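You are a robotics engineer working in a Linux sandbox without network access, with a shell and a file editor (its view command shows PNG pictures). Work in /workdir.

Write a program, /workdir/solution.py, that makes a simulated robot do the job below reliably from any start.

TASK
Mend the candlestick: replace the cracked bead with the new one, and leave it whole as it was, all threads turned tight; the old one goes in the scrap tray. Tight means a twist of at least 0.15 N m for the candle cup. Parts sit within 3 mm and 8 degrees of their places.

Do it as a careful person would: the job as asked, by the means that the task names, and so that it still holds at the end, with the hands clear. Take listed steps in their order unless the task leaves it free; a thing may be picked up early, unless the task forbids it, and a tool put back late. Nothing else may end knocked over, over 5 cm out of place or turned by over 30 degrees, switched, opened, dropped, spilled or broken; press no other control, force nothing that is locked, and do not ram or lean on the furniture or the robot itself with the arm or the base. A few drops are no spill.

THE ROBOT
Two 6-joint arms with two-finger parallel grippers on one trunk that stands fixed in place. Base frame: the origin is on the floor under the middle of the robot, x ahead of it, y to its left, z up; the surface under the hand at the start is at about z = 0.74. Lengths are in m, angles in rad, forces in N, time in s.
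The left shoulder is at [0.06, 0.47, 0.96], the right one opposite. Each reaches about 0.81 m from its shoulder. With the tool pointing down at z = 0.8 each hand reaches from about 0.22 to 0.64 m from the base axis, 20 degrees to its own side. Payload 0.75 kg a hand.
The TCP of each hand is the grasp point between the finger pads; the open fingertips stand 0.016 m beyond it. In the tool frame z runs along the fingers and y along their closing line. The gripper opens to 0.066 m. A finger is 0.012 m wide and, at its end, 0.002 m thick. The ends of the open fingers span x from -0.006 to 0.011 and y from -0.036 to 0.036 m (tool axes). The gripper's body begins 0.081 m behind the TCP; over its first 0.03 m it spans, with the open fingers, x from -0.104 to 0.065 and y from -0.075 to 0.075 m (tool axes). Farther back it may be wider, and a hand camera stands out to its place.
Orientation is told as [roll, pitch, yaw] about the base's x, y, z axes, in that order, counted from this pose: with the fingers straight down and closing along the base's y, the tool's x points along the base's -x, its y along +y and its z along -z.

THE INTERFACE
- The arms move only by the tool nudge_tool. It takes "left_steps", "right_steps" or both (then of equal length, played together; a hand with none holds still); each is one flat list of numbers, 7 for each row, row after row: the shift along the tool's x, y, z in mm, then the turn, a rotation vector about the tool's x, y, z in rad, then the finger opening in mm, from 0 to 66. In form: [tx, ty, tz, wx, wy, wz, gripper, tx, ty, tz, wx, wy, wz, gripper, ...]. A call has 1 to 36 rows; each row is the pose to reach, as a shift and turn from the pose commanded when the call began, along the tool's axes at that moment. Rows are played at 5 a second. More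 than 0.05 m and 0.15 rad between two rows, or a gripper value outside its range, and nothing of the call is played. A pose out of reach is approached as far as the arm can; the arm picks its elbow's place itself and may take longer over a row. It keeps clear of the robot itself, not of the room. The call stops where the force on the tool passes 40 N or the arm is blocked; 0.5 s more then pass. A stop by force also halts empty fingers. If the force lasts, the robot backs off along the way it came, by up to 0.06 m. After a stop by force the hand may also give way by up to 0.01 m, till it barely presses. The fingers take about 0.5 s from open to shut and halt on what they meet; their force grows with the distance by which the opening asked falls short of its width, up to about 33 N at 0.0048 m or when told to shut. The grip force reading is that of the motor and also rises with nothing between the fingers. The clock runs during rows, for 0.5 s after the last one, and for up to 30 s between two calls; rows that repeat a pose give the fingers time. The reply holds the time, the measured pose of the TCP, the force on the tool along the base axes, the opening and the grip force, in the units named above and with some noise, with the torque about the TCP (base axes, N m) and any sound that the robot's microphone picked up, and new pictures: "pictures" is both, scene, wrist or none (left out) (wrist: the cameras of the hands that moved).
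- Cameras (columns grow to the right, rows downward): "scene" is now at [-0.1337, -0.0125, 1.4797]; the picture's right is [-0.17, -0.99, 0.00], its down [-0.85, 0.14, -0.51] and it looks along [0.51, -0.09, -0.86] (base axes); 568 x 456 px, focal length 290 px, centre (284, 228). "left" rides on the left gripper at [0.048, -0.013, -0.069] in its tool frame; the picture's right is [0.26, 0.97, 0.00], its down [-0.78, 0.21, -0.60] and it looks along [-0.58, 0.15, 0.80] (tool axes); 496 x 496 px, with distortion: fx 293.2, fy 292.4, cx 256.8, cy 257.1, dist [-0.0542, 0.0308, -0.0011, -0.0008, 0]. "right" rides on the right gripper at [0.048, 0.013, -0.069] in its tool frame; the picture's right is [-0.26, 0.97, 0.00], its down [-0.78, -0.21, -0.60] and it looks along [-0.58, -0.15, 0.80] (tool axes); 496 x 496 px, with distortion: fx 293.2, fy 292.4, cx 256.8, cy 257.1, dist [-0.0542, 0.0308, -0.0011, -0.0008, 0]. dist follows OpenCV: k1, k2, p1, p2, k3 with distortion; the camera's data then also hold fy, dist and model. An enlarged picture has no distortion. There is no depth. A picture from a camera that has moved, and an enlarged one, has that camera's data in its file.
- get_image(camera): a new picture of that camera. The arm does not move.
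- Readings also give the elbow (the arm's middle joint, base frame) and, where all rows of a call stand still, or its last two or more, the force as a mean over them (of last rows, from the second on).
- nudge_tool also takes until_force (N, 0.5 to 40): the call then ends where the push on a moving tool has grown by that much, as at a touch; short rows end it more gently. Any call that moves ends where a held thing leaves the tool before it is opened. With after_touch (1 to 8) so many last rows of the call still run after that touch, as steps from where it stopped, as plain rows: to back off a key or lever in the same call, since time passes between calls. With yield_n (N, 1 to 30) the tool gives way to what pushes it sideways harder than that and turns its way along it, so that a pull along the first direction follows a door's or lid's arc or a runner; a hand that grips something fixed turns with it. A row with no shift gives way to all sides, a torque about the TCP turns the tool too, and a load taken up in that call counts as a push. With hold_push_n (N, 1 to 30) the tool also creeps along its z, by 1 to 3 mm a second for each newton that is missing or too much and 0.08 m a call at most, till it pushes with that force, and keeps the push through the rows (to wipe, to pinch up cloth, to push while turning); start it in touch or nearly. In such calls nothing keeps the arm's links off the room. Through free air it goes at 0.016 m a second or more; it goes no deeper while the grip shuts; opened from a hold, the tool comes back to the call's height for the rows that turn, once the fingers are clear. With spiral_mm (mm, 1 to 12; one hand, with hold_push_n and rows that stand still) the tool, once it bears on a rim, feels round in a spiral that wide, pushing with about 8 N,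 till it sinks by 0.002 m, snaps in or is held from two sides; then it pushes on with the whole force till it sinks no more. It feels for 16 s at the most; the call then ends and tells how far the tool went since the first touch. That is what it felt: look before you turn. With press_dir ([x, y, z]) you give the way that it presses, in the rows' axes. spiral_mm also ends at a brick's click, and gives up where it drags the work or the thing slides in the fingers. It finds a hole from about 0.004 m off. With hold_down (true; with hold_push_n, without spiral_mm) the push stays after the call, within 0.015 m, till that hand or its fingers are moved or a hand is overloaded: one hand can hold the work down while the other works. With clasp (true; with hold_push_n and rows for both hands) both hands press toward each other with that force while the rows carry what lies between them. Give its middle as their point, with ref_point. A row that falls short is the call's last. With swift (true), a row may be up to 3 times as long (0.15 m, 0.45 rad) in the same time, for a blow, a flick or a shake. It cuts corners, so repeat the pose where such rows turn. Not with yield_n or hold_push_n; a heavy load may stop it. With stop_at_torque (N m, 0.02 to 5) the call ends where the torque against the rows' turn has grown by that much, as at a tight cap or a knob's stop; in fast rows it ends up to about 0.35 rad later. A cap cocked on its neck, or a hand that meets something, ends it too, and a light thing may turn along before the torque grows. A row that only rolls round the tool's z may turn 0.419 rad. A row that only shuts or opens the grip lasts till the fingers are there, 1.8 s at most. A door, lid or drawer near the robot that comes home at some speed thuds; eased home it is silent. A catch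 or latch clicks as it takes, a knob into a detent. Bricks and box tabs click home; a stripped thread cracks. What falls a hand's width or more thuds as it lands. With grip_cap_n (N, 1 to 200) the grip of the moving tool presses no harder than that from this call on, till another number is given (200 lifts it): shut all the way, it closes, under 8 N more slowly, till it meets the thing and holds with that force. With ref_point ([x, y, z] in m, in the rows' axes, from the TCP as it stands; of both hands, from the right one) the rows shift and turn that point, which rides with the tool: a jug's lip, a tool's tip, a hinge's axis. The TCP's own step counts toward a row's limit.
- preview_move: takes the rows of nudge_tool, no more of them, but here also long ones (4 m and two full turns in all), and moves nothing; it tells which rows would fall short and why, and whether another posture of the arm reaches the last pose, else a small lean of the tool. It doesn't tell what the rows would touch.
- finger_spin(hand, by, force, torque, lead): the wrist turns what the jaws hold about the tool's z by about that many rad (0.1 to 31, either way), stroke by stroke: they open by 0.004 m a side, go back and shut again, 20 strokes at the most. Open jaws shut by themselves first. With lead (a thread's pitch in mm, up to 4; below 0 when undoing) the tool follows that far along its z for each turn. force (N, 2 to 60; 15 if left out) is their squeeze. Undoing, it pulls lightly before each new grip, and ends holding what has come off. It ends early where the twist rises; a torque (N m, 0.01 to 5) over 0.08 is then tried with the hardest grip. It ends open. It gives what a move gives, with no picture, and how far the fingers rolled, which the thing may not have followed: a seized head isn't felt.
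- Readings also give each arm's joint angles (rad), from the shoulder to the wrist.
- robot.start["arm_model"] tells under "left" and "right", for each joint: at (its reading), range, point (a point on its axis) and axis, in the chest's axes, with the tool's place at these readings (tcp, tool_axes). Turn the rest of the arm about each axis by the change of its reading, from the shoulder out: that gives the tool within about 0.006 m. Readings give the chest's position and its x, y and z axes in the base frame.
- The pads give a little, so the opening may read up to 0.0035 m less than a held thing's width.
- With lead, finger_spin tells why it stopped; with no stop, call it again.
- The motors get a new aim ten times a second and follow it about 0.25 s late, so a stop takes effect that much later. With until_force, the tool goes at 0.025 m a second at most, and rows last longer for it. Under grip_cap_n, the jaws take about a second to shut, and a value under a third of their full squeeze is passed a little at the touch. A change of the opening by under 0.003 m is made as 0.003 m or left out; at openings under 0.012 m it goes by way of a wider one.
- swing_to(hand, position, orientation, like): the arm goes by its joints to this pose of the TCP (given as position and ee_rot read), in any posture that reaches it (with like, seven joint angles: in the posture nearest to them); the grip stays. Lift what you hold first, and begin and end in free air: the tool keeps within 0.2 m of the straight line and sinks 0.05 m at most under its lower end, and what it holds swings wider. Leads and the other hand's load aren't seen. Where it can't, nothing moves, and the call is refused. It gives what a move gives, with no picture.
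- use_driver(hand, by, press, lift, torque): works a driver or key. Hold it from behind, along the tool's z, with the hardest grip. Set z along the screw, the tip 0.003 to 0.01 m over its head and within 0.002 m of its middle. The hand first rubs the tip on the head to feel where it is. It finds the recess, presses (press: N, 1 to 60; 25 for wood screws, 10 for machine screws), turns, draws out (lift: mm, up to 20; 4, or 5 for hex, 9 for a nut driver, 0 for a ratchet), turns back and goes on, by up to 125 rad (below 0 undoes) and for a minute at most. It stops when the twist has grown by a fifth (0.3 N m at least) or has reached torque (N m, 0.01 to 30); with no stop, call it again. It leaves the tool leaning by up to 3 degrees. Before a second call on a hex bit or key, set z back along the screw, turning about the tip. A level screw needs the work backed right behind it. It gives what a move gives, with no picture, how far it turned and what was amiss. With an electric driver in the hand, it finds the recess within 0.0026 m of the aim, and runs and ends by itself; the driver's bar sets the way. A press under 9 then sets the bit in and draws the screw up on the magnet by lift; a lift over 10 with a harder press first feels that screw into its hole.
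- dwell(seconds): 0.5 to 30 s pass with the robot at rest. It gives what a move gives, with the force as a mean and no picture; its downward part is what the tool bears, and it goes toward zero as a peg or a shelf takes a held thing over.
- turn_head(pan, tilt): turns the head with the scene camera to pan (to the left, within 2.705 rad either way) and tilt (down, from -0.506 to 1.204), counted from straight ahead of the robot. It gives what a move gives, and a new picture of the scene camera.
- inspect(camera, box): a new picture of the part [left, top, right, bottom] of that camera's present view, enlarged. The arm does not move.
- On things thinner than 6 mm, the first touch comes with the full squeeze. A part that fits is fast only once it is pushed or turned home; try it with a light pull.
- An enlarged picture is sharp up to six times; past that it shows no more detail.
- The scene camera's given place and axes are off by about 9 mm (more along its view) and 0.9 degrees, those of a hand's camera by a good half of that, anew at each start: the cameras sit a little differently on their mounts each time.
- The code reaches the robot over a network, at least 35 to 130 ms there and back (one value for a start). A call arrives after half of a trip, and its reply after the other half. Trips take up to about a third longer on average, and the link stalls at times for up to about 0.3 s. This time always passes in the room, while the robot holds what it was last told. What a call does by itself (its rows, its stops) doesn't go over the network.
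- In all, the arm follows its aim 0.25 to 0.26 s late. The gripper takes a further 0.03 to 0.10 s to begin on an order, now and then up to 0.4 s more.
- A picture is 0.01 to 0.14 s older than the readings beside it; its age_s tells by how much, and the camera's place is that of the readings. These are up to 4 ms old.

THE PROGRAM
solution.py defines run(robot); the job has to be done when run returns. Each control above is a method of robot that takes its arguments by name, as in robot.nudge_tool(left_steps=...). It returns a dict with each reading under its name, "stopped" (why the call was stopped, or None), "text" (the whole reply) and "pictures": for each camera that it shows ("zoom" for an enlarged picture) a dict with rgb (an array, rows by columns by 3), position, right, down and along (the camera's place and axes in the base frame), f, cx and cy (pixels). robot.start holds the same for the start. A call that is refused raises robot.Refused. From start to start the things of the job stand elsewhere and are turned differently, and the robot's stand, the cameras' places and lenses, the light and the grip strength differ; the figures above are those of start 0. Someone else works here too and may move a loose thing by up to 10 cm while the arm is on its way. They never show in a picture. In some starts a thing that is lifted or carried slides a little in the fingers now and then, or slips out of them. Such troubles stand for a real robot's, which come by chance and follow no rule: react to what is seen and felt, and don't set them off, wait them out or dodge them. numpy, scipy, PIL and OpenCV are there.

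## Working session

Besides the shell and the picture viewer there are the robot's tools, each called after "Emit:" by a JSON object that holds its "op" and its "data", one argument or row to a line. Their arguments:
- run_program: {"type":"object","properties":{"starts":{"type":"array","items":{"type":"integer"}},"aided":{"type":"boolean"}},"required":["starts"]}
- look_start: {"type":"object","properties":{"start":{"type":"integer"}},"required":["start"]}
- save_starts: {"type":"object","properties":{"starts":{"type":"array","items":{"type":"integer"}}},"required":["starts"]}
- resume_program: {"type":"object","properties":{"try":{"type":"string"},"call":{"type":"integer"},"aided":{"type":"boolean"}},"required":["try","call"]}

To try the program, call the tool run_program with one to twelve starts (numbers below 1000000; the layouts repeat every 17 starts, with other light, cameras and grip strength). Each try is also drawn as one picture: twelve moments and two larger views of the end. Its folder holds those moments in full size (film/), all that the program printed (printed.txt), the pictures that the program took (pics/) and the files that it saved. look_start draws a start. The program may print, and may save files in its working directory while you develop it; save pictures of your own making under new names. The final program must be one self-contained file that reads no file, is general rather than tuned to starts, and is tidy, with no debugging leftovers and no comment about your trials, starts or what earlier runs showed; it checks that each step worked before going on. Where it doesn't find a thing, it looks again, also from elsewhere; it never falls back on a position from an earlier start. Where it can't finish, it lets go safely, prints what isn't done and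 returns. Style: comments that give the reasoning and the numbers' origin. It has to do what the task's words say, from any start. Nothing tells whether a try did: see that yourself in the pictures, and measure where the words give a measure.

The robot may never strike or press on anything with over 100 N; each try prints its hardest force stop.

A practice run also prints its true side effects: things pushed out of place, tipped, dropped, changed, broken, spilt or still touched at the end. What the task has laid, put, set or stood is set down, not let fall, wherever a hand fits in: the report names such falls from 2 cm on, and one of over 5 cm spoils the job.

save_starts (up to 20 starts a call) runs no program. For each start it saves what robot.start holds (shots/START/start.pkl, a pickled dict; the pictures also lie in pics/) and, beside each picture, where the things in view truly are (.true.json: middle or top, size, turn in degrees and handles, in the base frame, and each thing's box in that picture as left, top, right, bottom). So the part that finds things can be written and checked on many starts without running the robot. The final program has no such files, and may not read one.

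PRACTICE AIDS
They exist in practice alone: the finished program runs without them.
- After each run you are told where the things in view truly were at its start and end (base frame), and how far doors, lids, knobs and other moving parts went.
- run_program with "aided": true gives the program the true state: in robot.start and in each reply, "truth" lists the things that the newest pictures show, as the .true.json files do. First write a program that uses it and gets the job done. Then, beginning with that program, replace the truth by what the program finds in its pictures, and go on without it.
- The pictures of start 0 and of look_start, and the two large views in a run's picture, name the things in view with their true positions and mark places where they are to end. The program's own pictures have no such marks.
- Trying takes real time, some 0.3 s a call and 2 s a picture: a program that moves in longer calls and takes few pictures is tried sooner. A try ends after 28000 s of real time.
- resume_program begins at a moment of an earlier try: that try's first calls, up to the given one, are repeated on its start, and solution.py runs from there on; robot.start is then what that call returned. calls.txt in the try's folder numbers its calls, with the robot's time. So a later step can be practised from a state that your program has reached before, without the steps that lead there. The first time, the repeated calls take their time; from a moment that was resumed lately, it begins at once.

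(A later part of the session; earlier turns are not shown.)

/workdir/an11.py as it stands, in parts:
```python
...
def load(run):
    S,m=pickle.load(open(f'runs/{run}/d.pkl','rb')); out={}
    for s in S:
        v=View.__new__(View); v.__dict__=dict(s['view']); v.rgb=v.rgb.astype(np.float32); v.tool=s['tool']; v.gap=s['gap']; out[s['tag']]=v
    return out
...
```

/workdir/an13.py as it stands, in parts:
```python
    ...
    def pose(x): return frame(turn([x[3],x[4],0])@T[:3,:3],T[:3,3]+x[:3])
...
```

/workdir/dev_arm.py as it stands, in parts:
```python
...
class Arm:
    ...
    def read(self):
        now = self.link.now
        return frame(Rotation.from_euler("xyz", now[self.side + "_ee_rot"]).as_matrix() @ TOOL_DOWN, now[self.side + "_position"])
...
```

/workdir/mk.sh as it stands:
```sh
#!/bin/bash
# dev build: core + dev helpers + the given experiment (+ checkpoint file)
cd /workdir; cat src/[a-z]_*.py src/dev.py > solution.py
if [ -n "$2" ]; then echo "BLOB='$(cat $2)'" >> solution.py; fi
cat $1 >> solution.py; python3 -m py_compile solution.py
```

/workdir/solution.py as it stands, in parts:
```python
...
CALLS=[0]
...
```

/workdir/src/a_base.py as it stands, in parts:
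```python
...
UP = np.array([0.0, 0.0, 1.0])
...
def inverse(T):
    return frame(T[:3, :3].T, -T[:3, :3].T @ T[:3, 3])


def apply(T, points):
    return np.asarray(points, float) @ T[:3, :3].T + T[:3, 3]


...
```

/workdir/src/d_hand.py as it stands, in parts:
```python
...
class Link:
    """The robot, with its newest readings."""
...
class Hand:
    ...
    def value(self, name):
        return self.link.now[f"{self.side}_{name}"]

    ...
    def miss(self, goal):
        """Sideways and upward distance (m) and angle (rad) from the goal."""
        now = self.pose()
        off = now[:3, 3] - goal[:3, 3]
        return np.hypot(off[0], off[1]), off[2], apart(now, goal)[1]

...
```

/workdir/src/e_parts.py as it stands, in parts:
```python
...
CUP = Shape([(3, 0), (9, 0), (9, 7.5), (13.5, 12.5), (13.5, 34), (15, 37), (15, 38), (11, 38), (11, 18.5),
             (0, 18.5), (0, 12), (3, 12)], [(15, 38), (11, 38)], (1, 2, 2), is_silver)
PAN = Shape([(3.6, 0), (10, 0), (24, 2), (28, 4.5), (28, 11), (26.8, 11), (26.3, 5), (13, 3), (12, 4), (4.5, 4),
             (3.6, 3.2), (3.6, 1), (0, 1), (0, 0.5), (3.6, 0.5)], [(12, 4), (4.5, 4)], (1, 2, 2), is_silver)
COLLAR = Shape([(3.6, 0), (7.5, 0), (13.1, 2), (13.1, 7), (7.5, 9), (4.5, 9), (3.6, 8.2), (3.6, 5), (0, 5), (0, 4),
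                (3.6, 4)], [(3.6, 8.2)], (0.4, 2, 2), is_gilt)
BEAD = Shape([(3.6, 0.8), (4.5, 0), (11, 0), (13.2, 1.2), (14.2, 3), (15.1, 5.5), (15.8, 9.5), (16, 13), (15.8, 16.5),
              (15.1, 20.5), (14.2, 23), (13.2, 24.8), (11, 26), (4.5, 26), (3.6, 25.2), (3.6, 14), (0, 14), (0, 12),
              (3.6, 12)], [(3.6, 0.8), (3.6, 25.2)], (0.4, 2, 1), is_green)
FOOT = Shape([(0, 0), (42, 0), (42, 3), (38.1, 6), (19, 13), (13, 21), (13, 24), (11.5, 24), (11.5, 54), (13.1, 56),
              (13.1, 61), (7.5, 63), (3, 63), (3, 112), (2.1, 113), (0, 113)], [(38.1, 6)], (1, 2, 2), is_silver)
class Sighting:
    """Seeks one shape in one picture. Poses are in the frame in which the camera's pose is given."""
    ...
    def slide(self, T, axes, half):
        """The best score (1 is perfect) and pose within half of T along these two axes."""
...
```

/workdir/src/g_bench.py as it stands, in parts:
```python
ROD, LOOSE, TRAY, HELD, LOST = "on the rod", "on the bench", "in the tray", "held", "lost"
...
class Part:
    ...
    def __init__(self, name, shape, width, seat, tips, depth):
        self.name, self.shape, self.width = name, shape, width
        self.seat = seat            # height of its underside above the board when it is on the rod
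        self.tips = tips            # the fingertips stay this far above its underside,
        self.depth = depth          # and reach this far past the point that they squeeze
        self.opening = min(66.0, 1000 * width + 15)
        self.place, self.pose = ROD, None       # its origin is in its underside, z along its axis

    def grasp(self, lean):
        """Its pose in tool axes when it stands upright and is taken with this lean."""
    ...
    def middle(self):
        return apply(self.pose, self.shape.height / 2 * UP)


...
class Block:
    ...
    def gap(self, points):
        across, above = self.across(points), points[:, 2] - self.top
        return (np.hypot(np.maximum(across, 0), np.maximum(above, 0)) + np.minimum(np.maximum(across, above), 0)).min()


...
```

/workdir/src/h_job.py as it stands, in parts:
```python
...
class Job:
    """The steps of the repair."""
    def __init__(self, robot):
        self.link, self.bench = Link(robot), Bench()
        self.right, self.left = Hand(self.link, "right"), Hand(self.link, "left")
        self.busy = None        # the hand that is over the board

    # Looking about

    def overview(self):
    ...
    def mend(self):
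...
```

View /workdir/start0/pics/000_scene.png

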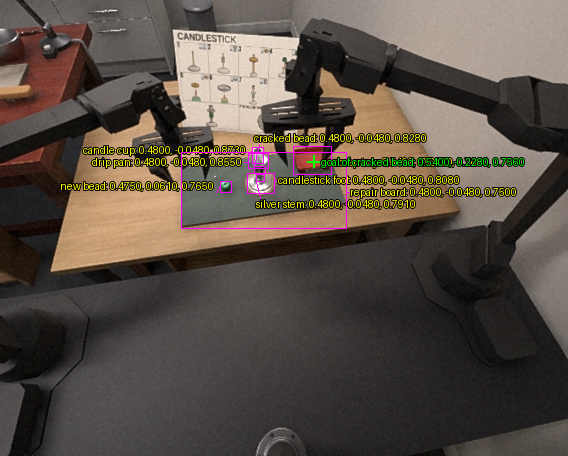

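```bash
cd /workdir && cp src/dev.py src/dev_old.txt && cat > src/dev.py <<'EOF'

# ---------------- development only ----------------
import pickle, sys, base64, zlib, time, traceback
np.set_printoptions(precision=4, suppress=True, linewidth=170)
_LOG = open('log.txt', 'w')
def log(*a, **k): print(*a, **k, file=_LOG); _LOG.flush()
SHOTS = []; CALLS = [0]; JOB = [None]; DEPTH = [0]; STACK = []
def mm(v): return np.round(np.asarray(v) * 1000, 1)
def keep(tag, view, hand=None, **more):
    d = dict(view.__dict__); d['rgb'] = cv2.imencode('.png', view.rgb.astype(np.uint8))[1]
    SHOTS.append(dict(tag=tag, view=d, tool=None if hand is None else hand.pose(), gap=None if hand is None else hand.gap(), **more))
    return view
def dump(**more): pickle.dump((SHOTS, more), open('d.pkl', 'wb'))
def truth(r):
    T = {}
    for t in r.get('truth') or []:
        n = t['name']
        if n == 'gilt collar' and 'centre' in t:
            n = 'lower collar' if abs(t['centre'][2] - 0.8105) < 0.002 else 'upper collar'
        T.setdefault(n, t)
    return T
ORIGIN = [None]
def truth_line(r):
    T = truth(r); s = ''
    if ORIGIN[0] is None and 'candlestick foot' in T: ORIGIN[0] = np.array(T['candlestick foot']['centre']) * [1, 1, 0] + [0, 0, .752]
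    for n in ('candlestick foot', 'candle cup', 'drip pan', 'upper collar', 'cracked bead', 'new bead'):
        t = T.get(n)
        if t and 'centre' in t and ORIGIN[0] is not None:
            s += f" | {n.split()[0] if 'bead' in n else n.split()[-1]} {mm(np.array(t['centre']) - ORIGIN[0])} y{t.get('yaw')} t{t.get('tilt')}"
    return s
_call = Link.call
def _counted(self, control, **a):
    CALLS[0] += 1
    r = _call(self, control, **a)
    ex = [l for l in r['text'].split('\n') if l and not l.startswith(('t:', 'left_', 'right_', 'chest', 'head pan', 'truth')) and 'joints allow' not in l and 'picture' not in l.lower()[:40] and 'camera' not in l.lower()[:40]]
    if r.get('stopped') or any('sound' in l.lower() or 'heard' in l.lower() or 'thud' in l.lower() for l in ex):
        log('   ' * DEPTH[0], '!! call', CALLS[0], control, r.get('stopped'), ex)
    if r.get('truth'): self.truth = r
    return r
Link.call = _counted
def rel(p):
    b = JOB[0].bench
    return mm(apply(inverse(b.board), p)) if b.board is not None else mm(p)
def brief(a):
    if isinstance(a, Part): return a.name
    if isinstance(a, Hand): return a.side
    if isinstance(a, View): return 'view'
    if isinstance(a, np.ndarray) and a.shape == (4, 4):
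        return f"T{rel(a[:3, 3])}z{np.round(a[:3, 2], 2)}"
    if isinstance(a, np.ndarray): return str(mm(a))
    if isinstance(a, (tuple, list)): return '(' + ', '.join(brief(x) for x in a) + ')'
    if isinstance(a, float): return f'{a:.4g}'
    return str(a)
def traced(cls, name, after=None, quiet=False):
    f = getattr(cls, name)
    def g(self, *a, **k):
        pad = '   ' * DEPTH[0]; t0 = time.process_time(); STACK.append(name)
        if not quiet: log(pad, f"> {name} {brief(a)} #{CALLS[0]} t={JOB[0].link.now['t']}")
        DEPTH[0] += 1
        try:
            r = f(self, *a, **k)
        except Exception as e:
            log(pad, f"< {name} RAISED {type(e).__name__}: {e}")
            raise
        finally:
            DEPTH[0] -= 1; STACK.pop()
        s = after(self, r, *a, **k) if after else (brief(r) if r is not None else '')
        cpu = time.process_time() - t0
        if s or (quiet and cpu > 2): log(pad, f"< {name} {s}" + (f" cpu {cpu:.1f}" if quiet and cpu > 1 else ''))
        return r
    setattr(cls, name, g)
def _look(h, view, board):
    j = JOB[0]
    keep('/'.join(STACK), view, h, held=h.held if h.part else None, part=h.part.name if h.part else None, foot=j.bench.foot, board=j.bench.board, side=h.side,
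         parts={p.name: (p.place, p.pose) for p in j.bench.parts}, truth=getattr(h.link, 'truth', {}).get('truth'))
    return f"shot {len(SHOTS) - 1} board {view.sees_board} fingers {h.fingers_seen} tcp {rel(h.pose()[:3, 3])} gap {h.gap()}" + truth_line(getattr(h.link, 'truth', {}))
def _force(h): return f"F {h.value('contact_force')} gap {h.gap()} gf {h.value('grasp_force')}"
def _move(h, r, *goals, **k):
    a, u, an = h.miss(goals[-1])
    return f"{h.side[0]} #{CALLS[0]} to {rel(goals[-1][:3, 3])} miss {a * 1000:.1f} {u * 1000:.1f} {an:.3f} " + _force(h)
def _mid(p): return f"{p.name} {p.place} mid {rel(p.middle())}"
def instrument():
    for n in ('survey', 'calibrate', 'search', 'bring', 'recover', 'plan', 'pick', 'put', 'let_go', 'set_down', 'thread', 'steady_foot', 'release_foot',
              'reach_round_cup', 'spin_cup', 'leave_cup', 'unscrew', 'wind_up', 'tighten', 'give_up', 'inspect'):
        if hasattr(Job, n): traced(Job, n)
    traced(Job, 'plan_strokes', lambda j, r: f"lean {j.lean} sweep {j.sweep:.2f}", quiet=True)
    traced(Job, 'sight', lambda j, r, h, p, *a, **k: f"{_mid(p)} off {mm(r)} foot {rel(j.bench.foot[:3, 3])}", quiet=True)
    traced(Job, 'see_held', lambda j, r, h: f"held mid {mm(apply(h.held, h.part.shape.height / 2 * UP))} axis {np.round(h.held[:3, 2], 3)} world mid {rel(apply(h.pose() @ h.held, h.part.shape.height / 2 * UP))}", quiet=True)
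    traced(Job, 'overview', lambda j, r: (keep('overview', r), 'ok')[1] if r is not None else 'none', quiet=True)
    traced(Hand, 'look', _look, quiet=True)
    traced(Hand, 'move', _move, quiet=True)
    traced(Hand, 'press', lambda h, r, *a: _force(h) + f" tcp {rel(h.pose()[:3, 3])}", quiet=True)
    traced(Hand, 'grip', lambda h, r, *a, **k: f"{a} " + _force(h), quiet=True)
    traced(Bench, 'travel', lambda *a: '', quiet=True)
    f = Sighting.convinces
    def conv(self, T, met):
        r = f(self, T, met)
        name = {id(CUP): 'cup', id(PAN): 'pan', id(COLLAR): 'collar', id(BEAD): 'bead', id(FOOT): 'foot'}[id(self.shape)]
        sc = self.slide(T, np.eye(3)[:2], 0.0)[0]
        if sc + met > 0.8 or STACK[-1] == 'see_held': log('   ' * DEPTH[0], f"  conv {name} {r} score {sc:.2f} met {met:.2f}")
        return r
    Sighting.convinces = conv
_init = Job.__init__
def _jinit(self, robot):
    _init(self, robot); JOB[0] = self
    if robot.start.get('truth'): self.link.truth = robot.start; truth_line(robot.start)
Job.__init__ = _jinit

class _P(pickle.Pickler):
    def persistent_id(self, o):
        if isinstance(o, Link): return 'link'
        if isinstance(o, Shape): return [k for k in ('CUP', 'PAN', 'COLLAR', 'BEAD', 'FOOT') if globals()[k] is o][0]
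        if isinstance(o, type) and o.__name__ in ('Job', 'Hand', 'Bench', 'Part', 'Block', 'Chain', 'Calibration'): return o.__name__
def checkpoint(name):
    import io
    b = io.BytesIO(); _P(b).dump((JOB[0], CALLS[0], ORIGIN[0]))
    open(f'ck_{name}.txt', 'w').write(base64.b64encode(zlib.compress(b.getvalue())).decode())
    log('CHECKPOINT', name, CALLS[0])
def restore(robot, blob):
    import io
    link = Link(robot)
    class U(pickle.Unpickler):
        def persistent_load(self, k): return link if k == 'link' else globals()[k]
    JOB[0], CALLS[0], ORIGIN[0] = U(io.BytesIO(zlib.decompress(base64.b64decode(blob)))).load()
    return JOB[0]
def with_checkpoints():
    for n in ('bring', 'unscrew', 'tighten'):
        def make(n, f):
            def g(self, *a):
                if not [s for s in STACK if s in ('bring', 'unscrew', 'tighten')]: checkpoint(f"{CALLS[0]}_{n}" + (('_' + a[0].name.split()[-1]) if a else ''))
                return f(self, *a)
            return g
        setattr(Job, n, make(n, getattr(Job, n)))
_run = run
def run(robot):
    instrument(); with_checkpoints(); t0 = time.time()
    try:
        body(robot)
    except Exception:
        log(traceback.format_exc()); print(traceback.format_exc()[-700:])
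    finally:
        log('END', CALLS[0], JOB[0].link.now['t'], 'real', round(time.time() - t0), 'cpu', round(time.process_time()))
        dump()
def body(robot): _run(robot)
EOF
cat > src/i_run.py <<'EOF'


def run(robot):
    job = Job(robot)
    try:
        job.mend()
        print("The candlestick is mended, and the cracked bead lies in the scrap tray.")
    except (Trouble, Setback, robot.Refused) as reason:
        print(f"Not done: {reason}.")
EOF
python3 - <<'EOF'
import re
p='/workdir/src/g_bench.py'; s=open(p).read()
s=s.replace("        self.place, self.pose = ROD, None       # its origin is in its underside, z along its axis\n","        self.place, self.pose = ROD, None       # its origin is in its underside, z along its axis\n        self.seen = False           # in the newest picture\n")
open(p,'w').write(s)
p='/workdir/src/h_job.py'; s=open(p).read()
s=s.replace("        self.busy = None        # the hand that is over the board\n","        self.busy = None        # the hand that is over the board\n        self.way_back = []      # for the hand that holds the foot\n        self.lean = self.sweep = 0.0        # of the strokes that turn the cup\n")
open(p,'w').write(s)
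EOF
echo "" > none.py; ./mk.sh none.py; cat off.py; cat sh.py; cat an13.py | head -40
```

```text
# offline helpers
import pickle,sys,glob,json
for f in ['a_base','b_view','c_calib','e_parts','f_scene']: exec(open(f'/workdir/src/{f}.py').read())
np.set_printoptions(precision=4, suppress=True, linewidth=170)
def read_pose(now,side): return frame(Rotation.from_euler("xyz", now[side + "_ee_rot"]).as_matrix() @ TOOL_DOWN, now[side + "_position"])
def draw(img,uv,col=(255,0,255),k=1,r=12):
    for u in uv:
        if np.all(np.abs(u)<1e4): cv2.circle(img,(int(round((u[0]+.5)*k*16-8)),int(round((u[1]+.5)*k*16-8))),r,col,-1,cv2.LINE_AA,4)
def tile(imgs,cols,path='/workdir/m.png',size=None):
    if size: imgs=[cv2.resize(i,(size,int(size*i.shape[0]/i.shape[1])),interpolation=cv2.INTER_AREA) for i in imgs]
    h=max(i.shape[0] for i in imgs); w=max(i.shape[1] for i in imgs)
    W=np.zeros((h*((len(imgs)+cols-1)//cols),w*cols,3),np.uint8)
    for k,i in enumerate(imgs): W[(k//cols)*h:(k//cols)*h+i.shape[0],(k%cols)*w:(k%cols)*w+i.shape[1]]=i
    cv2.imwrite(path,W[...,::-1])
def loadpic(f):
    j=json.load(open(f[:-4]+'.json')); j['rgb']=cv2.imread(f)[...,::-1]; return View(j)
def ray(v,uv):
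    d=np.r_[(np.array(uv)-v.centre)/v.focal,1]; return v.pose[:3,:3]@d
def onz(v,uv,z):
    d=ray(v,uv); return v.pose[:3,3]+d*(z-v.pose[2,3])/d[2]
import sys
exec(open('/workdir/off.py').read())
S,more=pickle.load(open(sys.argv[1]+'/d.pkl','rb')); cols=int(sys.argv[2]); size=int(sys.argv[3]); tags=sys.argv[4:]
if not tags: print([s['tag'] for s in S]); sys.exit()
ims=[]
for t in tags:
    for s in S:
        if s['tag']==t:
            im=cv2.resize(s['view']['rgb'],(size,int(size*s['view']['rgb'].shape[0]/s['view']['rgb'].shape[1])),interpolation=cv2.INTER_CUBIC); cv2.putText(im,t,(5,18),0,0.6,(255,255,0),1); ims.append(im)
tile(ims,cols)
exec(open('/workdir/an11.py').read().split("if __name__")[0])
exec(open('/workdir/src/e_parts.py').read())
A=load('012_start1'); B=load('014_start1'); D=load('015_start1')
def fit(v,shape,T,cov,reaches=(12,6,3)):
    def pose(x): return frame(turn([x[3],x[4],0])@T[:3,:3],T[:3,3]+x[:3])
    x,c,met=fit_edges(v,shape.outline,lambda x:inverse(pose(x))@v.pose,np.zeros(5),np.diag(cov)**2,reaches,shape.rule)
    return pose(x),x,c,met
def overlay(v,shape,T,size=400,met=None):
    cam=inverse(T)@v.pose; o=shape.outline(cam[:3,3]); uv=v.project(o[0],cam)
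    mid=(uv.max(0)+uv.min(0))/2; half=(uv.max(0)-uv.min(0)).max()*0.6; k=size/2/half
    M=np.array([[k,0,size/2-k*mid[0]],[0,k,size/2-k*mid[1]]])
    im=cv2.warpAffine((255*(v.rgb/255)**0.6).astype(np.uint8),M,(size,size),flags=cv2.INTER_CUBIC)
    found,px,n=find_edges(v,cam,o,3,shape.rule)
    draw(im,(uv-mid)*k+size/2,r=18); draw(im,(px[found]-mid)*k+size/2,(255,255,0),r=14)
    return im
if __name__=='__main__':
  ims=[]
  for tag,S,shape,p in [('cup_parkedz',A,CUP,[.310,-.139,.752]),('cup_parked',A,CUP,[.310,-.139,.752]),('pan_parkedz',A,PAN,[.310,-.199,.752]),('pan_parked',A,PAN,[.310,-.199,.752]),
     ('collar_parkedz',A,COLLAR,[.311,-.258,.752]),('collar_parked',A,COLLAR,[.311,-.258,.752]),('new_over_Rz',B,BEAD,[.388,.09,.752]),('new_over_R',B,BEAD,[.388,.09,.752]),
     ('rod_R',A,FOOT,[.381,-.0485,.752]),('new_seated_Rz',B,BEAD,[.381,-.047,.815]),('pan_seated_Rz',B,PAN,[.381,-.047,.850]),('cup_seated_R',D,CUP,[.381,-.047,.858])]:
    v=S[tag]; T,x,c,met=fit(v,shape,frame(np.eye(3),p),[.002,.002,.0001,.001,.001],(24,12,6,3) if 'z' in tag[-1] else (10,5,3))
    print(tag,x*1000,met.mean().round(2),len(met), np.nanmedian(tones(v.colours(v.project(apply(T,shape.surface(v.pose[:3,3]-T[:3,3])))[None])[0]),0)); ims.append(overlay(v,shape,T))
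  tile(ims,4)
```

Emit:
{"op": "run_program", "data": {
  "starts": [1],
  "aided": true
}}

```text
start 1: the program ran to its end; ended at 975 s after 445 calls; force stops 0; side effects: none; picture: runs/022_start1/film.png
truly, at the start (base frame, m): silver stem middle [0.38, -0.048, 0.791], turned -90.0 degrees; gilt collar middle [0.38, -0.048, 0.81], turned -90.0 degrees; new bead middle [0.388, 0.09, 0.765], turned 30.0 degrees; drip pan middle [0.38, -0.048, 0.855], turned -90.0 degrees; candle cup middle [0.38, -0.048, 0.873], turned -90.0 degrees; cracked bead middle [0.38, -0.048, 0.828], turned -90.0 degrees; candle scrap top [0.44, -0.228, 0.756], turned -90.0 degrees; candlestick foot middle [0.38, -0.048, 0.808], turned -90.0 degrees; repair board middle [0.38, -0.048, 0.75], turned -90.0 degrees; scrap tray middle [0.44, -0.228, 0.766], turned -90.0 degrees
truly, at the end (base frame, m): silver stem middle [0.381, -0.048, 0.791], turned -96.0 degrees; gilt collar middle [0.381, -0.049, 0.81], turned -96.0 degrees; new bead middle [0.382, -0.049, 0.828], turned -21.0 degrees; gilt collar middle [0.382, -0.049, 0.845], turned 114.0 degrees; drip pan middle [0.382, -0.049, 0.855], turned -99.0 degrees; candle cup middle [0.381, -0.048, 0.873], turned 42.0 degrees; cracked bead middle [0.438, -0.229, 0.769], turned -145.0 degrees; candle scrap top [0.44, -0.228, 0.756], turned -90.0 degrees; scrap tray middle [0.44, -0.228, 0.766], turned -90.0 degrees; candlestick foot middle [0.381, -0.048, 0.808], turned -95.0 degrees
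The candlestick is mended, and the cracked bead lies in the scrap tray.
```

```bash
cd /workdir && wc runs/022_start1/log.txt && grep -v "conv \|< move\|< grip" runs/022_start1/log.txt | sed 's/ | .*//' | cut -c1-170 | head -220
```

```text
  746 13692 71650 runs/022_start1/log.txt
 > survey () #0 t=0.0
    < overview ok
 > calibrate (right) #7 t=7.0
    < look shot 1 board True fingers 1 tcp [-16.9 -38.4 244.7] gap 0.0479
    < look shot 2 board True fingers 1 tcp [  1.3 -61.  209.6] gap 0.0479
    < look shot 3 board True fingers 2 tcp [-60.6 -10.2 208.6] gap 0.0479
    < look shot 4 board True fingers 2 tcp [-37.5 -48.4 191.1] gap 0.0479
 > calibrate (left) #15 t=24.5
    < look shot 5 board True fingers 1 tcp [-23.   77.8 247.6] gap 0.0479
    < look shot 6 board True fingers 1 tcp [-78.5  22.5 210.6] gap 0.0479
    < look shot 7 board True fingers 2 tcp [ 10.2  60.7 205.6] gap 0.0479
    < look shot 8 board True fingers 2 tcp [-32.   48.  188.4] gap 0.0479
CHECKPOINT 24_unscrew 24
 > unscrew () #24 t=46.3
    > steady_foot (8) #24 t=46.3
       < look shot 9 board True fingers 2 tcp [-77.6  24.3  70.5] gap 0.0
       < look shot 10 board True fingers 2 tcp [-45.7  11.5  31.8] gap 0.0
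       < press F [2.3, -1.6, 17.6] gap 0.0 gf 23.9 tcp [-45.7   9.9  22.1]
    > reach_round_cup (-1) #33 t=62.2
       < plan_strokes lean 0.0 sweep 2.40
          < look shot 11 board True fingers 2 tcp [ -2.8  -0.2 174.3] gap 0.0422
       < sight candle cup on the rod mid [  0.3  -0.7 120.7] off [ 0.3 -0.7 -0.3] foot [-0.4 -0.1  0. ]
          < look shot 12 board True fingers 2 tcp [  0.7  -1.4 171. ] gap 0.0422
       < sight candle cup on the rod mid [  0.4  -0.  120.8] off [0.1 0.7 0.1] foot [-0.1  0.2  0. ]
          < look shot 13 board True fingers 2 tcp [  0.4   1.4 175.1] gap 0.0422
       < sight candle cup on the rod mid [  0.7  -0.3 121.3] off [ 0.3 -0.3  0.5] foot [-0.2 -0.3  0. ]
    > spin_cup (5, 20) #40 t=87.2
    > leave_cup () #90 t=260.4
          < look shot 14 board True fingers 2 tcp [ -0.8   0.  169.7] gap 0.0415
       < sight candle cup on the rod mid [ -0.4  -0.6 124.8] off [-0.2 -0.3 -0.2] foot [-0.8 -0.4  0. ]
    < leave_cup 0.1058
    > release_foot () #93 t=263.4
CHECKPOINT 95_bring_cup 95
 > bring (candle cup, on the bench) #95 t=276.7
    > plan (candle cup, on the bench) #95 t=276.7
    < plan (right, T[-395.6   43.9 -720. ]z[ 0.  0. -1.], T[  1.5   1.8 137.8]z[ 0.  0. -1.])
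    > pick (right, T[-395.6   43.9 -720. ]z[ 0.  0. -1.], T[  1.5   1.8 137.8]z[ 0.  0. -1.], candle cup) #95 t=276.7
          < look shot 15 board True fingers 2 tcp [ -1.    0.1 170.6] gap 0.0415
       < sight candle cup on the rod mid [ -1.    0.2 125.6] off [-0.6  0.7  0.7] foot [-0.4 -0.3  0. ]
          < look shot 16 board True fingers 2 tcp [  1.2   2.7 138.8] gap 0.0415
       < sight candle cup on the rod mid [ -1.1   0.1 125.6] off [-0.1 -0.1  0. ] foot [-0.6 -0.4  0. ]
    > put (right, candle cup, on the bench) #106 t=302.4
          < look shot 17 board True fingers 2 tcp [  0.8   2.3 167.5] gap 0.0269
       < see_held held mid [ 3.5 -0.3 13.3] axis [ 0.     0.003 -1.   ] world mid [ -1.2  -0.6 154.2]
       > set_down (right, candle cup, T[ -73. -143.    0.]z[-0.  0.  1.]) #107 t=302.4
             < look shot 18 board True fingers 2 tcp [ -69.9 -142.8   78.7] gap 0.0269
          < see_held held mid [ 3.5 -0.3 13.3] axis [ 0.001  0.004 -1.   ] world mid [ -72.3 -145.7   65.4]
             < look shot 19 board True fingers 2 tcp [ -71.2 -140.6   35.6] gap 0.0269
          < see_held held mid [ 3.8 -0.5 13.3] axis [ 0.002  0.004 -1.   ] world mid [ -73.5 -143.6   22.3]
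          > let_go (right, candle cup, T[ -73. -143.    0.]z[-0.  0.  1.]) #114 t=315.8
                < look shot 20 board True fingers 2 tcp [ -70.1 -141.    82.2] gap 0.0418
             < sight candle cup on the bench mid [ -73.9 -144.2   18.9] off [-0.2  0.2 -0.1] foot [-0.6 -0.4  0. ]
CHECKPOINT 117_bring_pan 117
 > bring (drip pan, on the bench) #117 t=319.4
    > plan (drip pan, on the bench) #117 t=319.4
    < plan (right, T[-395.6   43.9 -734. ]z[ 0.  0. -1.], T[  1.9   2.3 116. ]z[ 0.  0. -1.])
    > pick (right, T[-395.6   43.9 -734. ]z[ 0.  0. -1.], T[  1.9   2.3 116. ]z[ 0.  0. -1.], drip pan) #117 t=319.4
          < look shot 21 board True fingers 2 tcp [  1.2   3.7 147.3] gap 0.0656
       < sight drip pan on the rod mid [ -0.5  -0.6 104.5] off [-0.5 -0.6  1. ] foot [-0.7 -0.4  0. ]
          < look shot 22 board True fingers 2 tcp [  1.7   2.1 117.7] gap 0.0656
       < sight drip pan on the rod mid [ -0.5  -0.6 104.5] off [ 0. -0.  0.] foot [-0.6 -0.4  0. ]
    > put (right, drip pan, on the bench) #124 t=333.7
          < look shot 23 board True fingers 2 tcp [  0.3   1.1 138.4] gap 0.0551
       < see_held held mid [ 3.6 -0.3 13. ] axis [ 0.002 -0.001 -1.   ] world mid [ -1.7  -2.  125.5]
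       > set_down (right, drip pan, T[ -80. -210.    0.]z[-0.  0.  1.]) #125 t=333.7
             < look shot 24 board True fingers 2 tcp [ -78.1 -206.9   56.2] gap 0.0551
          < see_held held mid [ 3.3 -0.4 13. ] axis [ 0.002 -0.001 -1.   ] world mid [ -79.7 -210.    43.2]
             < look shot 25 board True fingers 2 tcp [ -78.8 -208.5   23. ] gap 0.0551
          < see_held held mid [ 3.3 -0.4 13.3] axis [ 0.002 -0.    -1.   ] world mid [ -80.3 -211.6    9.8]
          > let_go (right, drip pan, T[ -80. -210.    0.]z[-0.  0.  1.]) #130 t=345.2
                < look shot 26 board True fingers 2 tcp [ -80.6 -208.9   58.8] gap 0.066
             < sight drip pan on the bench mid [ -80.3 -211.7    5.7] off [-0.2  0.1  0.2] foot [-0.6 -0.4  0. ]
CHECKPOINT 133_bring_collar 133
 > bring (upper collar, on the bench) #133 t=348.6
    > plan (upper collar, on the bench) #133 t=348.6
    < plan (right, T[-395.6   43.9 -734. ]z[ 0.  0. -1.], T[  1.9   2.3 107. ]z[ 0.  0. -1.])
    > pick (right, T[-395.6   43.9 -734. ]z[ 0.  0. -1.], T[  1.9   2.3 107. ]z[ 0.  0. -1.], upper collar) #133 t=348.6
          < look shot 27 board True fingers 2 tcp [  2.5   1.8 146.3] gap 0.0422
       < sight upper collar on the rod mid [-0.2 -0.5 93.5] off [-0.2 -0.5  0. ] foot [-0.6 -0.4  0. ]
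          < look shot 28 board True fingers 2 tcp [  2.2   2.3 106.1] gap 0.0422
       < sight upper collar on the rod mid [-0.2 -0.4 93.7] off [0.  0.2 0.2] foot [-0.5 -0.3  0. ]
    > put (right, upper collar, on the bench) #144 t=370.4
          < look shot 29 board True fingers 2 tcp [  1.4   2.7 139. ] gap 0.0258
       < see_held held mid [ 3.7 -0.3 12.7] axis [-0.002  0.002 -1.   ] world mid [ -0.7  -0.4 126.3]
       > set_down (right, upper collar, T[-94.9 -64.9   0. ]z[-0.  0.  1.]) #145 t=370.4
             < look shot 30 board True fingers 2 tcp [-97.1 -59.6  58.2] gap 0.0258
          < see_held held mid [ 3.6 -0.2 14. ] axis [-0.002  0.002 -1.   ] world mid [-95.9 -62.9  44.2]
             < look shot 31 board True fingers 2 tcp [-97.1 -62.1  22.6] gap 0.0258
          < see_held held mid [ 3.7  0.1 13.5] axis [-0.002  0.002 -1.   ] world mid [-96.1 -65.7   9.1]
          > let_go (right, upper collar, T[-94.9 -64.9   0. ]z[-0.  0.  1.]) #150 t=382.0
                < look shot 32 board True fingers 2 tcp [-95.6 -63.7  55.2] gap 0.0418
             < sight upper collar on the bench mid [-93.8 -66.4   4.5] off [ 0.3 -1.4  0. ] foot [-0.5 -0.3  0. ] cpu 1.2
CHECKPOINT 153_bring_bead 153
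 > bring (cracked bead, in the tray) #153 t=385.4
    > plan (cracked bead, in the tray) #153 t=385.4
    < plan (right, T[-395.6   43.9 -732. ]z[ 0.  0. -1.], T[ 1.9  2.3 83. ]z[ 0.  0. -1.])
    > pick (right, T[-395.6   43.9 -732. ]z[ 0.  0. -1.], T[ 1.9  2.3 83. ]z[ 0.  0. -1.], cracked bead) #153 t=385.4
          < look shot 33 board True fingers 2 tcp [  4.7   0.2 146. ] gap 0.0469
       < sight cracked bead on the rod mid [-0.4 -0.5 75.9] off [-0.4 -0.5 -0.1] foot [-0.6 -0.4  0. ]
          < look shot 34 board True fingers 2 tcp [ 1.3  2.1 83.5] gap 0.0469
       < sight cracked bead on the rod mid [-0.5 -0.7 76.2] off [-0.2 -0.2  0.3] foot [-0.5 -0.3  0. ]
    > put (right, cracked bead, in the tray) #163 t=406.0
          < look shot 35 board True fingers 2 tcp [  0.4   2.2 141.9] gap 0.0303
       < see_held held mid [ 3.  -0.8  7.5] axis [-0.001  0.    -1.   ] world mid [ -0.8  -0.6 134.4]
       > set_down (right, cracked bead, T[  59.  -180.3    4. ]z[0. 0. 1.]) #164 t=406.0
             < look shot 36 board False fingers 2 tcp [  61.3 -179.7   64.1] gap 0.0303
          < see_held held mid [ 1.6 -0.4  7.9] axis [-0.001  0.    -1.   ] world mid [  59.6 -180.    56.1]
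             < look shot 37 board False fingers 2 tcp [  59.9 -181.    28.9] gap 0.0303
          < see_held held mid [ 1.3 -0.2  8.6] axis [-0.001  0.    -1.   ] world mid [  58.6 -181.2   20.3]
          > let_go (right, cracked bead, T[  59.  -180.3    4. ]z[0. 0. 1.]) #169 t=416.5
                < look shot 38 board False fingers 2 tcp [  58.7 -180.3   60.8] gap 0.0473
             < sight cracked bead in the tray mid [  58.4 -180.6   16.9] off [-0.6  0.  -0.1] foot [-0.5 -0.3  0. ]
CHECKPOINT 172_bring_bead 172
 > bring (new bead, on the rod) #172 t=419.9
    > plan (new bead, on the rod) #172 t=419.9
    < plan (left, T[-391.4   43.8 -731.4]z[-0.3   0.   -0.96], T[ 10.2 141.5  21.3]z[ 0.29 -0.06 -0.96])
    > pick (left, T[-391.4   43.8 -731.4]z[-0.3   0.   -0.96], T[ 10.2 141.5  21.3]z[ 0.29 -0.06 -0.96], new bead) #172 t=419.9
          < look shot 39 board False fingers 2 tcp [ 12.1 141.9  57.3] gap 0.0476
       < sight new bead on the bench mid [  5.4 140.1  12.1] off [-4.  -1.5 -0.4] foot [-0.5 -0.3  0. ]
          < look shot 40 board False fingers 2 tcp [  5.7 139.5  21.4] gap 0.0476
       < sight new bead on the bench mid [  5.7 139.9  11.8] off [ 0.3 -0.2 -0.3] foot [-0.5 -0.3  0. ]
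    > put (left, new bead, on the rod) #185 t=449.5
          < look shot 41 board False fingers 2 tcp [  5.1 140.2  60.3] gap 0.0306
       < see_held held mid [3.4 1.  9.7] axis [-0.295  0.002 -0.955] world mid [  5.  141.3  50.1]
       > thread (left, new bead, T[-0.5 -0.3 63. ]z[0. 0. 1.]) #186 t=449.5
             < look shot 42 board True fingers 2 tcp [ -2.4  -1.2 149.7] gap 0.0306
          < see_held held mid [2.9 0.4 9.4] axis [-0.295  0.002 -0.956] world mid [ -2.1  -0.9 139.8] cpu 1.6
             < look shot 43 board True fingers 2 tcp [ -1.1  -0.3 125.6] gap 0.0306
          < see_held held mid [3.1 0.6 9.7] axis [-0.295  0.002 -0.955] world mid [ -0.6   0.2 115.4] cpu 1.6
             < look shot 44 board True fingers 2 tcp [-1.1 -0.7 86.4] gap 0.0306
          < see_held held mid [2.7 0.5 9.4] axis [-0.295  0.002 -0.955] world mid [-0.6 -0.6 76.7] cpu 2.0
          > let_go (left, new bead, T[-0.8 -0.3 63. ]z[0. 0. 1.]) #196 t=470.5
                < look shot 45 board True fingers 2 tcp [  0.4  -2.5 147.7] gap 0.0466
             < sight new bead on the rod mid [-0.6 -0.5 75.7] off [ 0.   0.1 -0.3] foot [-0.7 -0.6  0. ] cpu 1.4
CHECKPOINT 199_bring_collar 199
 > bring (upper collar, on the rod) #199 t=476.4
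    > plan (upper collar, on the rod) #199 t=476.4
    < plan (right, T[-395.6   43.9 -734. ]z[ 0.  0. -1.], T[-94.6 -63.5  18. ]z[ 0.  0. -1.])
    > pick (right, T[-395.6   43.9 -734. ]z[ 0.  0. -1.], T[-94.6 -63.5  18. ]z[ 0.  0. -1.], upper collar) #199 t=476.4
          < look shot 46 board True fingers 2 tcp [-95.6 -68.9  53.8] gap 0.0425
       < sight RAISED Setback: it has been moved
    < pick RAISED Setback: it has been moved
    > recover () #202 t=490.8
    > plan (upper collar, on the rod) #203 t=494.0
    < plan (right, T[-395.1   43.9 -733.5]z[-0.1  0.  -1. ], T[ -61.9 -106.4   18.6]z[ 0.04  0.09 -1.  ])
    > pick (right, T[-395.1   43.9 -733.5]z[-0.1  0.  -1. ], T[ -61.9 -106.4   18.6]z[ 0.04  0.09 -1.  ], upper collar) #203 t=494.0
          < look shot 47 board True fingers 2 tcp [ -62.3 -105.4   59.3] gap 0.0425
       < sight upper collar on the bench mid [ -62.8 -107.9    4.4] off [-0.3  0.   0.1] foot [-0.7 -0.6  0. ]
          < look shot 48 board True fingers 2 tcp [ -62.1 -106.2   18.5] gap 0.0425
       < sight upper collar on the bench mid [ -63.1 -108.3    4.5] off [-0.3 -0.4  0.2] foot [-0.7 -0.6  0. ]
    > put (right, upper collar, on the rod) #212 t=510.6
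          < look shot 49 board True fingers 2 tcp [ -62.2 -107.3   58.9] gap 0.0258
       < see_held held mid [ 3.3 -0.3 13.8] axis [-0.099 -0.    -0.995] world mid [ -62.7 -109.1   44.8]
       > thread (right, upper collar, T[-0.7 -0.6 89. ]z[-0.  0.  1.]) #213 t=510.6
                !! call 214 nudge_tool stopped in row 11 (right hand): the held thing left the tool; the commanded pose is now the measured one ['stopped in row 11 (right
          < travel RAISED Setback: the right arm stopped short (stopped in row 11 (right hand): the held thing left the tool; the commanded pose is now the measured one)
       < thread RAISED Setback: the right arm stopped short (stopped in row 11 (right hand): the held thing left the tool; the commanded pose is now the measured one)
    < put RAISED Setback: the right arm stopped short (stopped in row 11 (right hand): the held thing left the tool; the commanded pose is now the measured one)
    > recover () #214 t=515.9
    > search (upper collar) #216 t=517.8
       < look shot 50 board True fingers 2 tcp [-66.2 -95.5 171.1] gap 0.0415
    > plan (upper collar, on the rod) #218 t=520.3
    < plan (right, T[-393.8   43.9 -732.8]z[-0.3   0.   -0.96], T[-16.2 -84.2  19.7]z[-0.04  0.29 -0.96])
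    > pick (right, T[-393.8   43.9 -732.8]z[-0.3   0.   -0.96], T[-16.2 -84.2  19.7]z[-0.04  0.29 -0.96], upper collar) #218 t=520.3
          < look shot 51 board True fingers 2 tcp [-18.  -86.6  58.4] gap 0.0415
       < sight upper collar on the bench mid [-17.1 -83.3   4.4] off [-0.7 -0.2  0. ] foot [-0.7 -0.6  0. ]
          < look shot 52 board True fingers 2 tcp [-16.4 -83.9  19.2] gap 0.0415
       < sight upper collar on the bench mid [-17.1 -83.5   4.5] off [-0.  -0.2  0. ] foot [-0.7 -0.6  0. ]
    > put (right, upper collar, on the rod) #226 t=537.1
          < look shot 53 board True fingers 2 tcp [-16.1 -83.2  59.3] gap 0.0262
       < see_held held mid [ 2.8 -0.1 14.8] axis [-0.297 -0.002 -0.955] world mid [-16.2 -81.5  44.4]
       > thread (right, upper collar, T[-0.7 -0.6 89. ]z[-0.  0.  1.]) #227 t=537.1
             < look shot 54 board True fingers 2 tcp [ -2.2  -0.8 144.6] gap 0.0262
          < see_held held mid [ 2.3 -0.6 14.1] axis [-0.297 -0.002 -0.955] world mid [ -0.5   0.3 130.5]
             < look shot 55 board True fingers 2 tcp [ -2.2  -1.5 122.7] gap 0.0262
          < see_held held mid [ 1.9 -0.6 15.9] axis [-0.296 -0.002 -0.955] world mid [  0.1   0.4 107. ]
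             < look shot 56 board True fingers 2 tcp [ -2.9  -2.3 108.8] gap 0.0262
          < see_held held mid [ 2.4 -0.6 15. ] axis [-0.296 -0.002 -0.955] world mid [-1.  -0.9 93.7]
          > let_go (right, upper collar, T[-0.4 -0.5 89. ]z[0. 0. 1.]) #238 t=555.4
                < look shot 57 board True fingers 2 tcp [ -4.   -2.2 143.4] gap 0.0411
             < sight upper collar on the rod mid [-1.2 -0.9 93.8] off [-0.2 -0.   0.3] foot [-0.4 -0.5  0. ]
CHECKPOINT 241_bring_pan 241
 > bring (drip pan, on the rod) #241 t=558.8
    > plan (drip pan, on the rod) #241 t=558.8
    < plan (right, T[-395.6   43.9 -734. ]z[ 0.  0. -1.], T[ -78.7 -209.2   18.2]z[ 0.  0. -1.])
    > pick (right, T[-395.6   43.9 -734. ]z[ 0.  0. -1.], T[ -78.7 -209.2   18.2]z[ 0.  0. -1.], drip pan) #241 t=558.8
          < look shot 58 board True fingers 2 tcp [ -78.2 -209.6   60.4] gap 0.066
       < sight drip pan on the bench mid [ -80.4 -211.8    5.7] off [-0.1 -0.1 -0. ] foot [-0.4 -0.5  0. ]
          < look shot 59 board True fingers 2 tcp [ -78.  -209.3   18.8] gap 0.066
       < sight drip pan on the bench mid [ -80.4 -211.8    5.6] off [-0.  -0.  -0.1] foot [-0.4 -0.5  0. ] cpu 1.1
    > put (right, drip pan, on the rod) #249 t=574.8
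          < look shot 60 board True fingers 2 tcp [ -78.8 -209.1   58.9] gap 0.0551
       < see_held held mid [ 3.9 -0.4 13.3] axis [-0.005 -0.002 -1.   ] world mid [ -80.6 -212.6   45.6] cpu 1.0
       > thread (right, drip pan, T[-0.4 -0.5 98. ]z[-0.  0.  1.]) #250 t=574.8
             < look shot 61 board True fingers 2 tcp [ -0.    2.6 143.8] gap 0.0551
          < see_held held mid [ 3.4 -0.4 18.1] axis [-0.004 -0.002 -1.   ] world mid [ -1.7  -0.3 125.7]
             < look shot 62 board True fingers 2 tcp [  0.9   2.3 126.9] gap 0.0551
          < see_held held mid [ 3.7 -0.5 18.3] axis [-0.004 -0.002 -1.   ] world mid [ -1.   -0.9 108.6]
             < look shot 63 board True fingers 2 tcp [  1.3   2.7 122.7] gap 0.0551
          < see_held held mid [ 3.5 -0.3 20.7] axis [-0.004 -0.002 -1.   ] world mid [ -0.5  -0.2 102. ]
          > let_go (right, drip pan, T[-0.4 -0.5 98. ]z[0. 0. 1.]) #259 t=591.4
                < look shot 64 board True fingers 2 tcp [  3.1   4.6 148. ] gap 0.066
             < sight drip pan on the rod mid [ -0.7  -0.6 104.4] off [-0.2 -0.4  0.9] foot [-0.7 -0.7  0. ]
CHECKPOINT 262_bring_cup 262
 > bring (candle cup, on the rod) #262 t=594.5
    > plan (candle cup, on the rod) #262 t=594.5
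    < plan (right, T[-395.6   43.9 -720. ]z[ 0.  0. -1.], T[ -71.9 -141.6   31.5]z[ 0.  0. -1.])
    > pick (right, T[-395.6   43.9 -720. ]z[ 0.  0. -1.], T[ -71.9 -141.6   31.5]z[ 0.  0. -1.], candle cup) #262 t=594.5
          < look shot 65 board True fingers 2 tcp [ -70.6 -142.    80.2] gap 0.0422
       < sight candle cup on the bench mid [ -74.  -144.2   18.9] off [ 0.  -0.4  0.4] foot [-0.7 -0.7  0. ]
          < look shot 66 board True fingers 2 tcp [ -72.8 -142.8   32.1] gap 0.0422
       < sight candle cup on the bench mid [ -73.8 -144.2   18.8] off [ 0.1 -0.  -0.1] foot [-0.7 -0.7  0. ]
    > put (right, candle cup, on the rod) #273 t=616.0
          < look shot 67 board True fingers 2 tcp [ -72.8 -141.6   81.7] gap 0.0269
       < see_held held mid [ 2.2 -0.1 13.8] axis [ 0.003  0.    -1.   ] world mid [ -74.2 -143.3   67.9]
       > thread (right, candle cup, T[ -0.7  -0.7 102. ]z[-0.  0.  1.]) #274 t=616.0
             < look shot 68 board True fingers 2 tcp [ -0.7   1.9 160.6] gap 0.0269
          < see_held held mid [ 2.3 -0.3 13.4] axis [ 0.003  0.    -1.   ] world mid [ -1.9  -0.1 147.2]
             < look shot 69 board True fingers 2 tcp [  0.5   1.7 139.1] gap 0.0269
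          < see_held held mid [ 2.7 -0.2 13.6] axis [ 0.004  0.001 -1.   ] world mid [ -1.1  -0.5 125.4]
```

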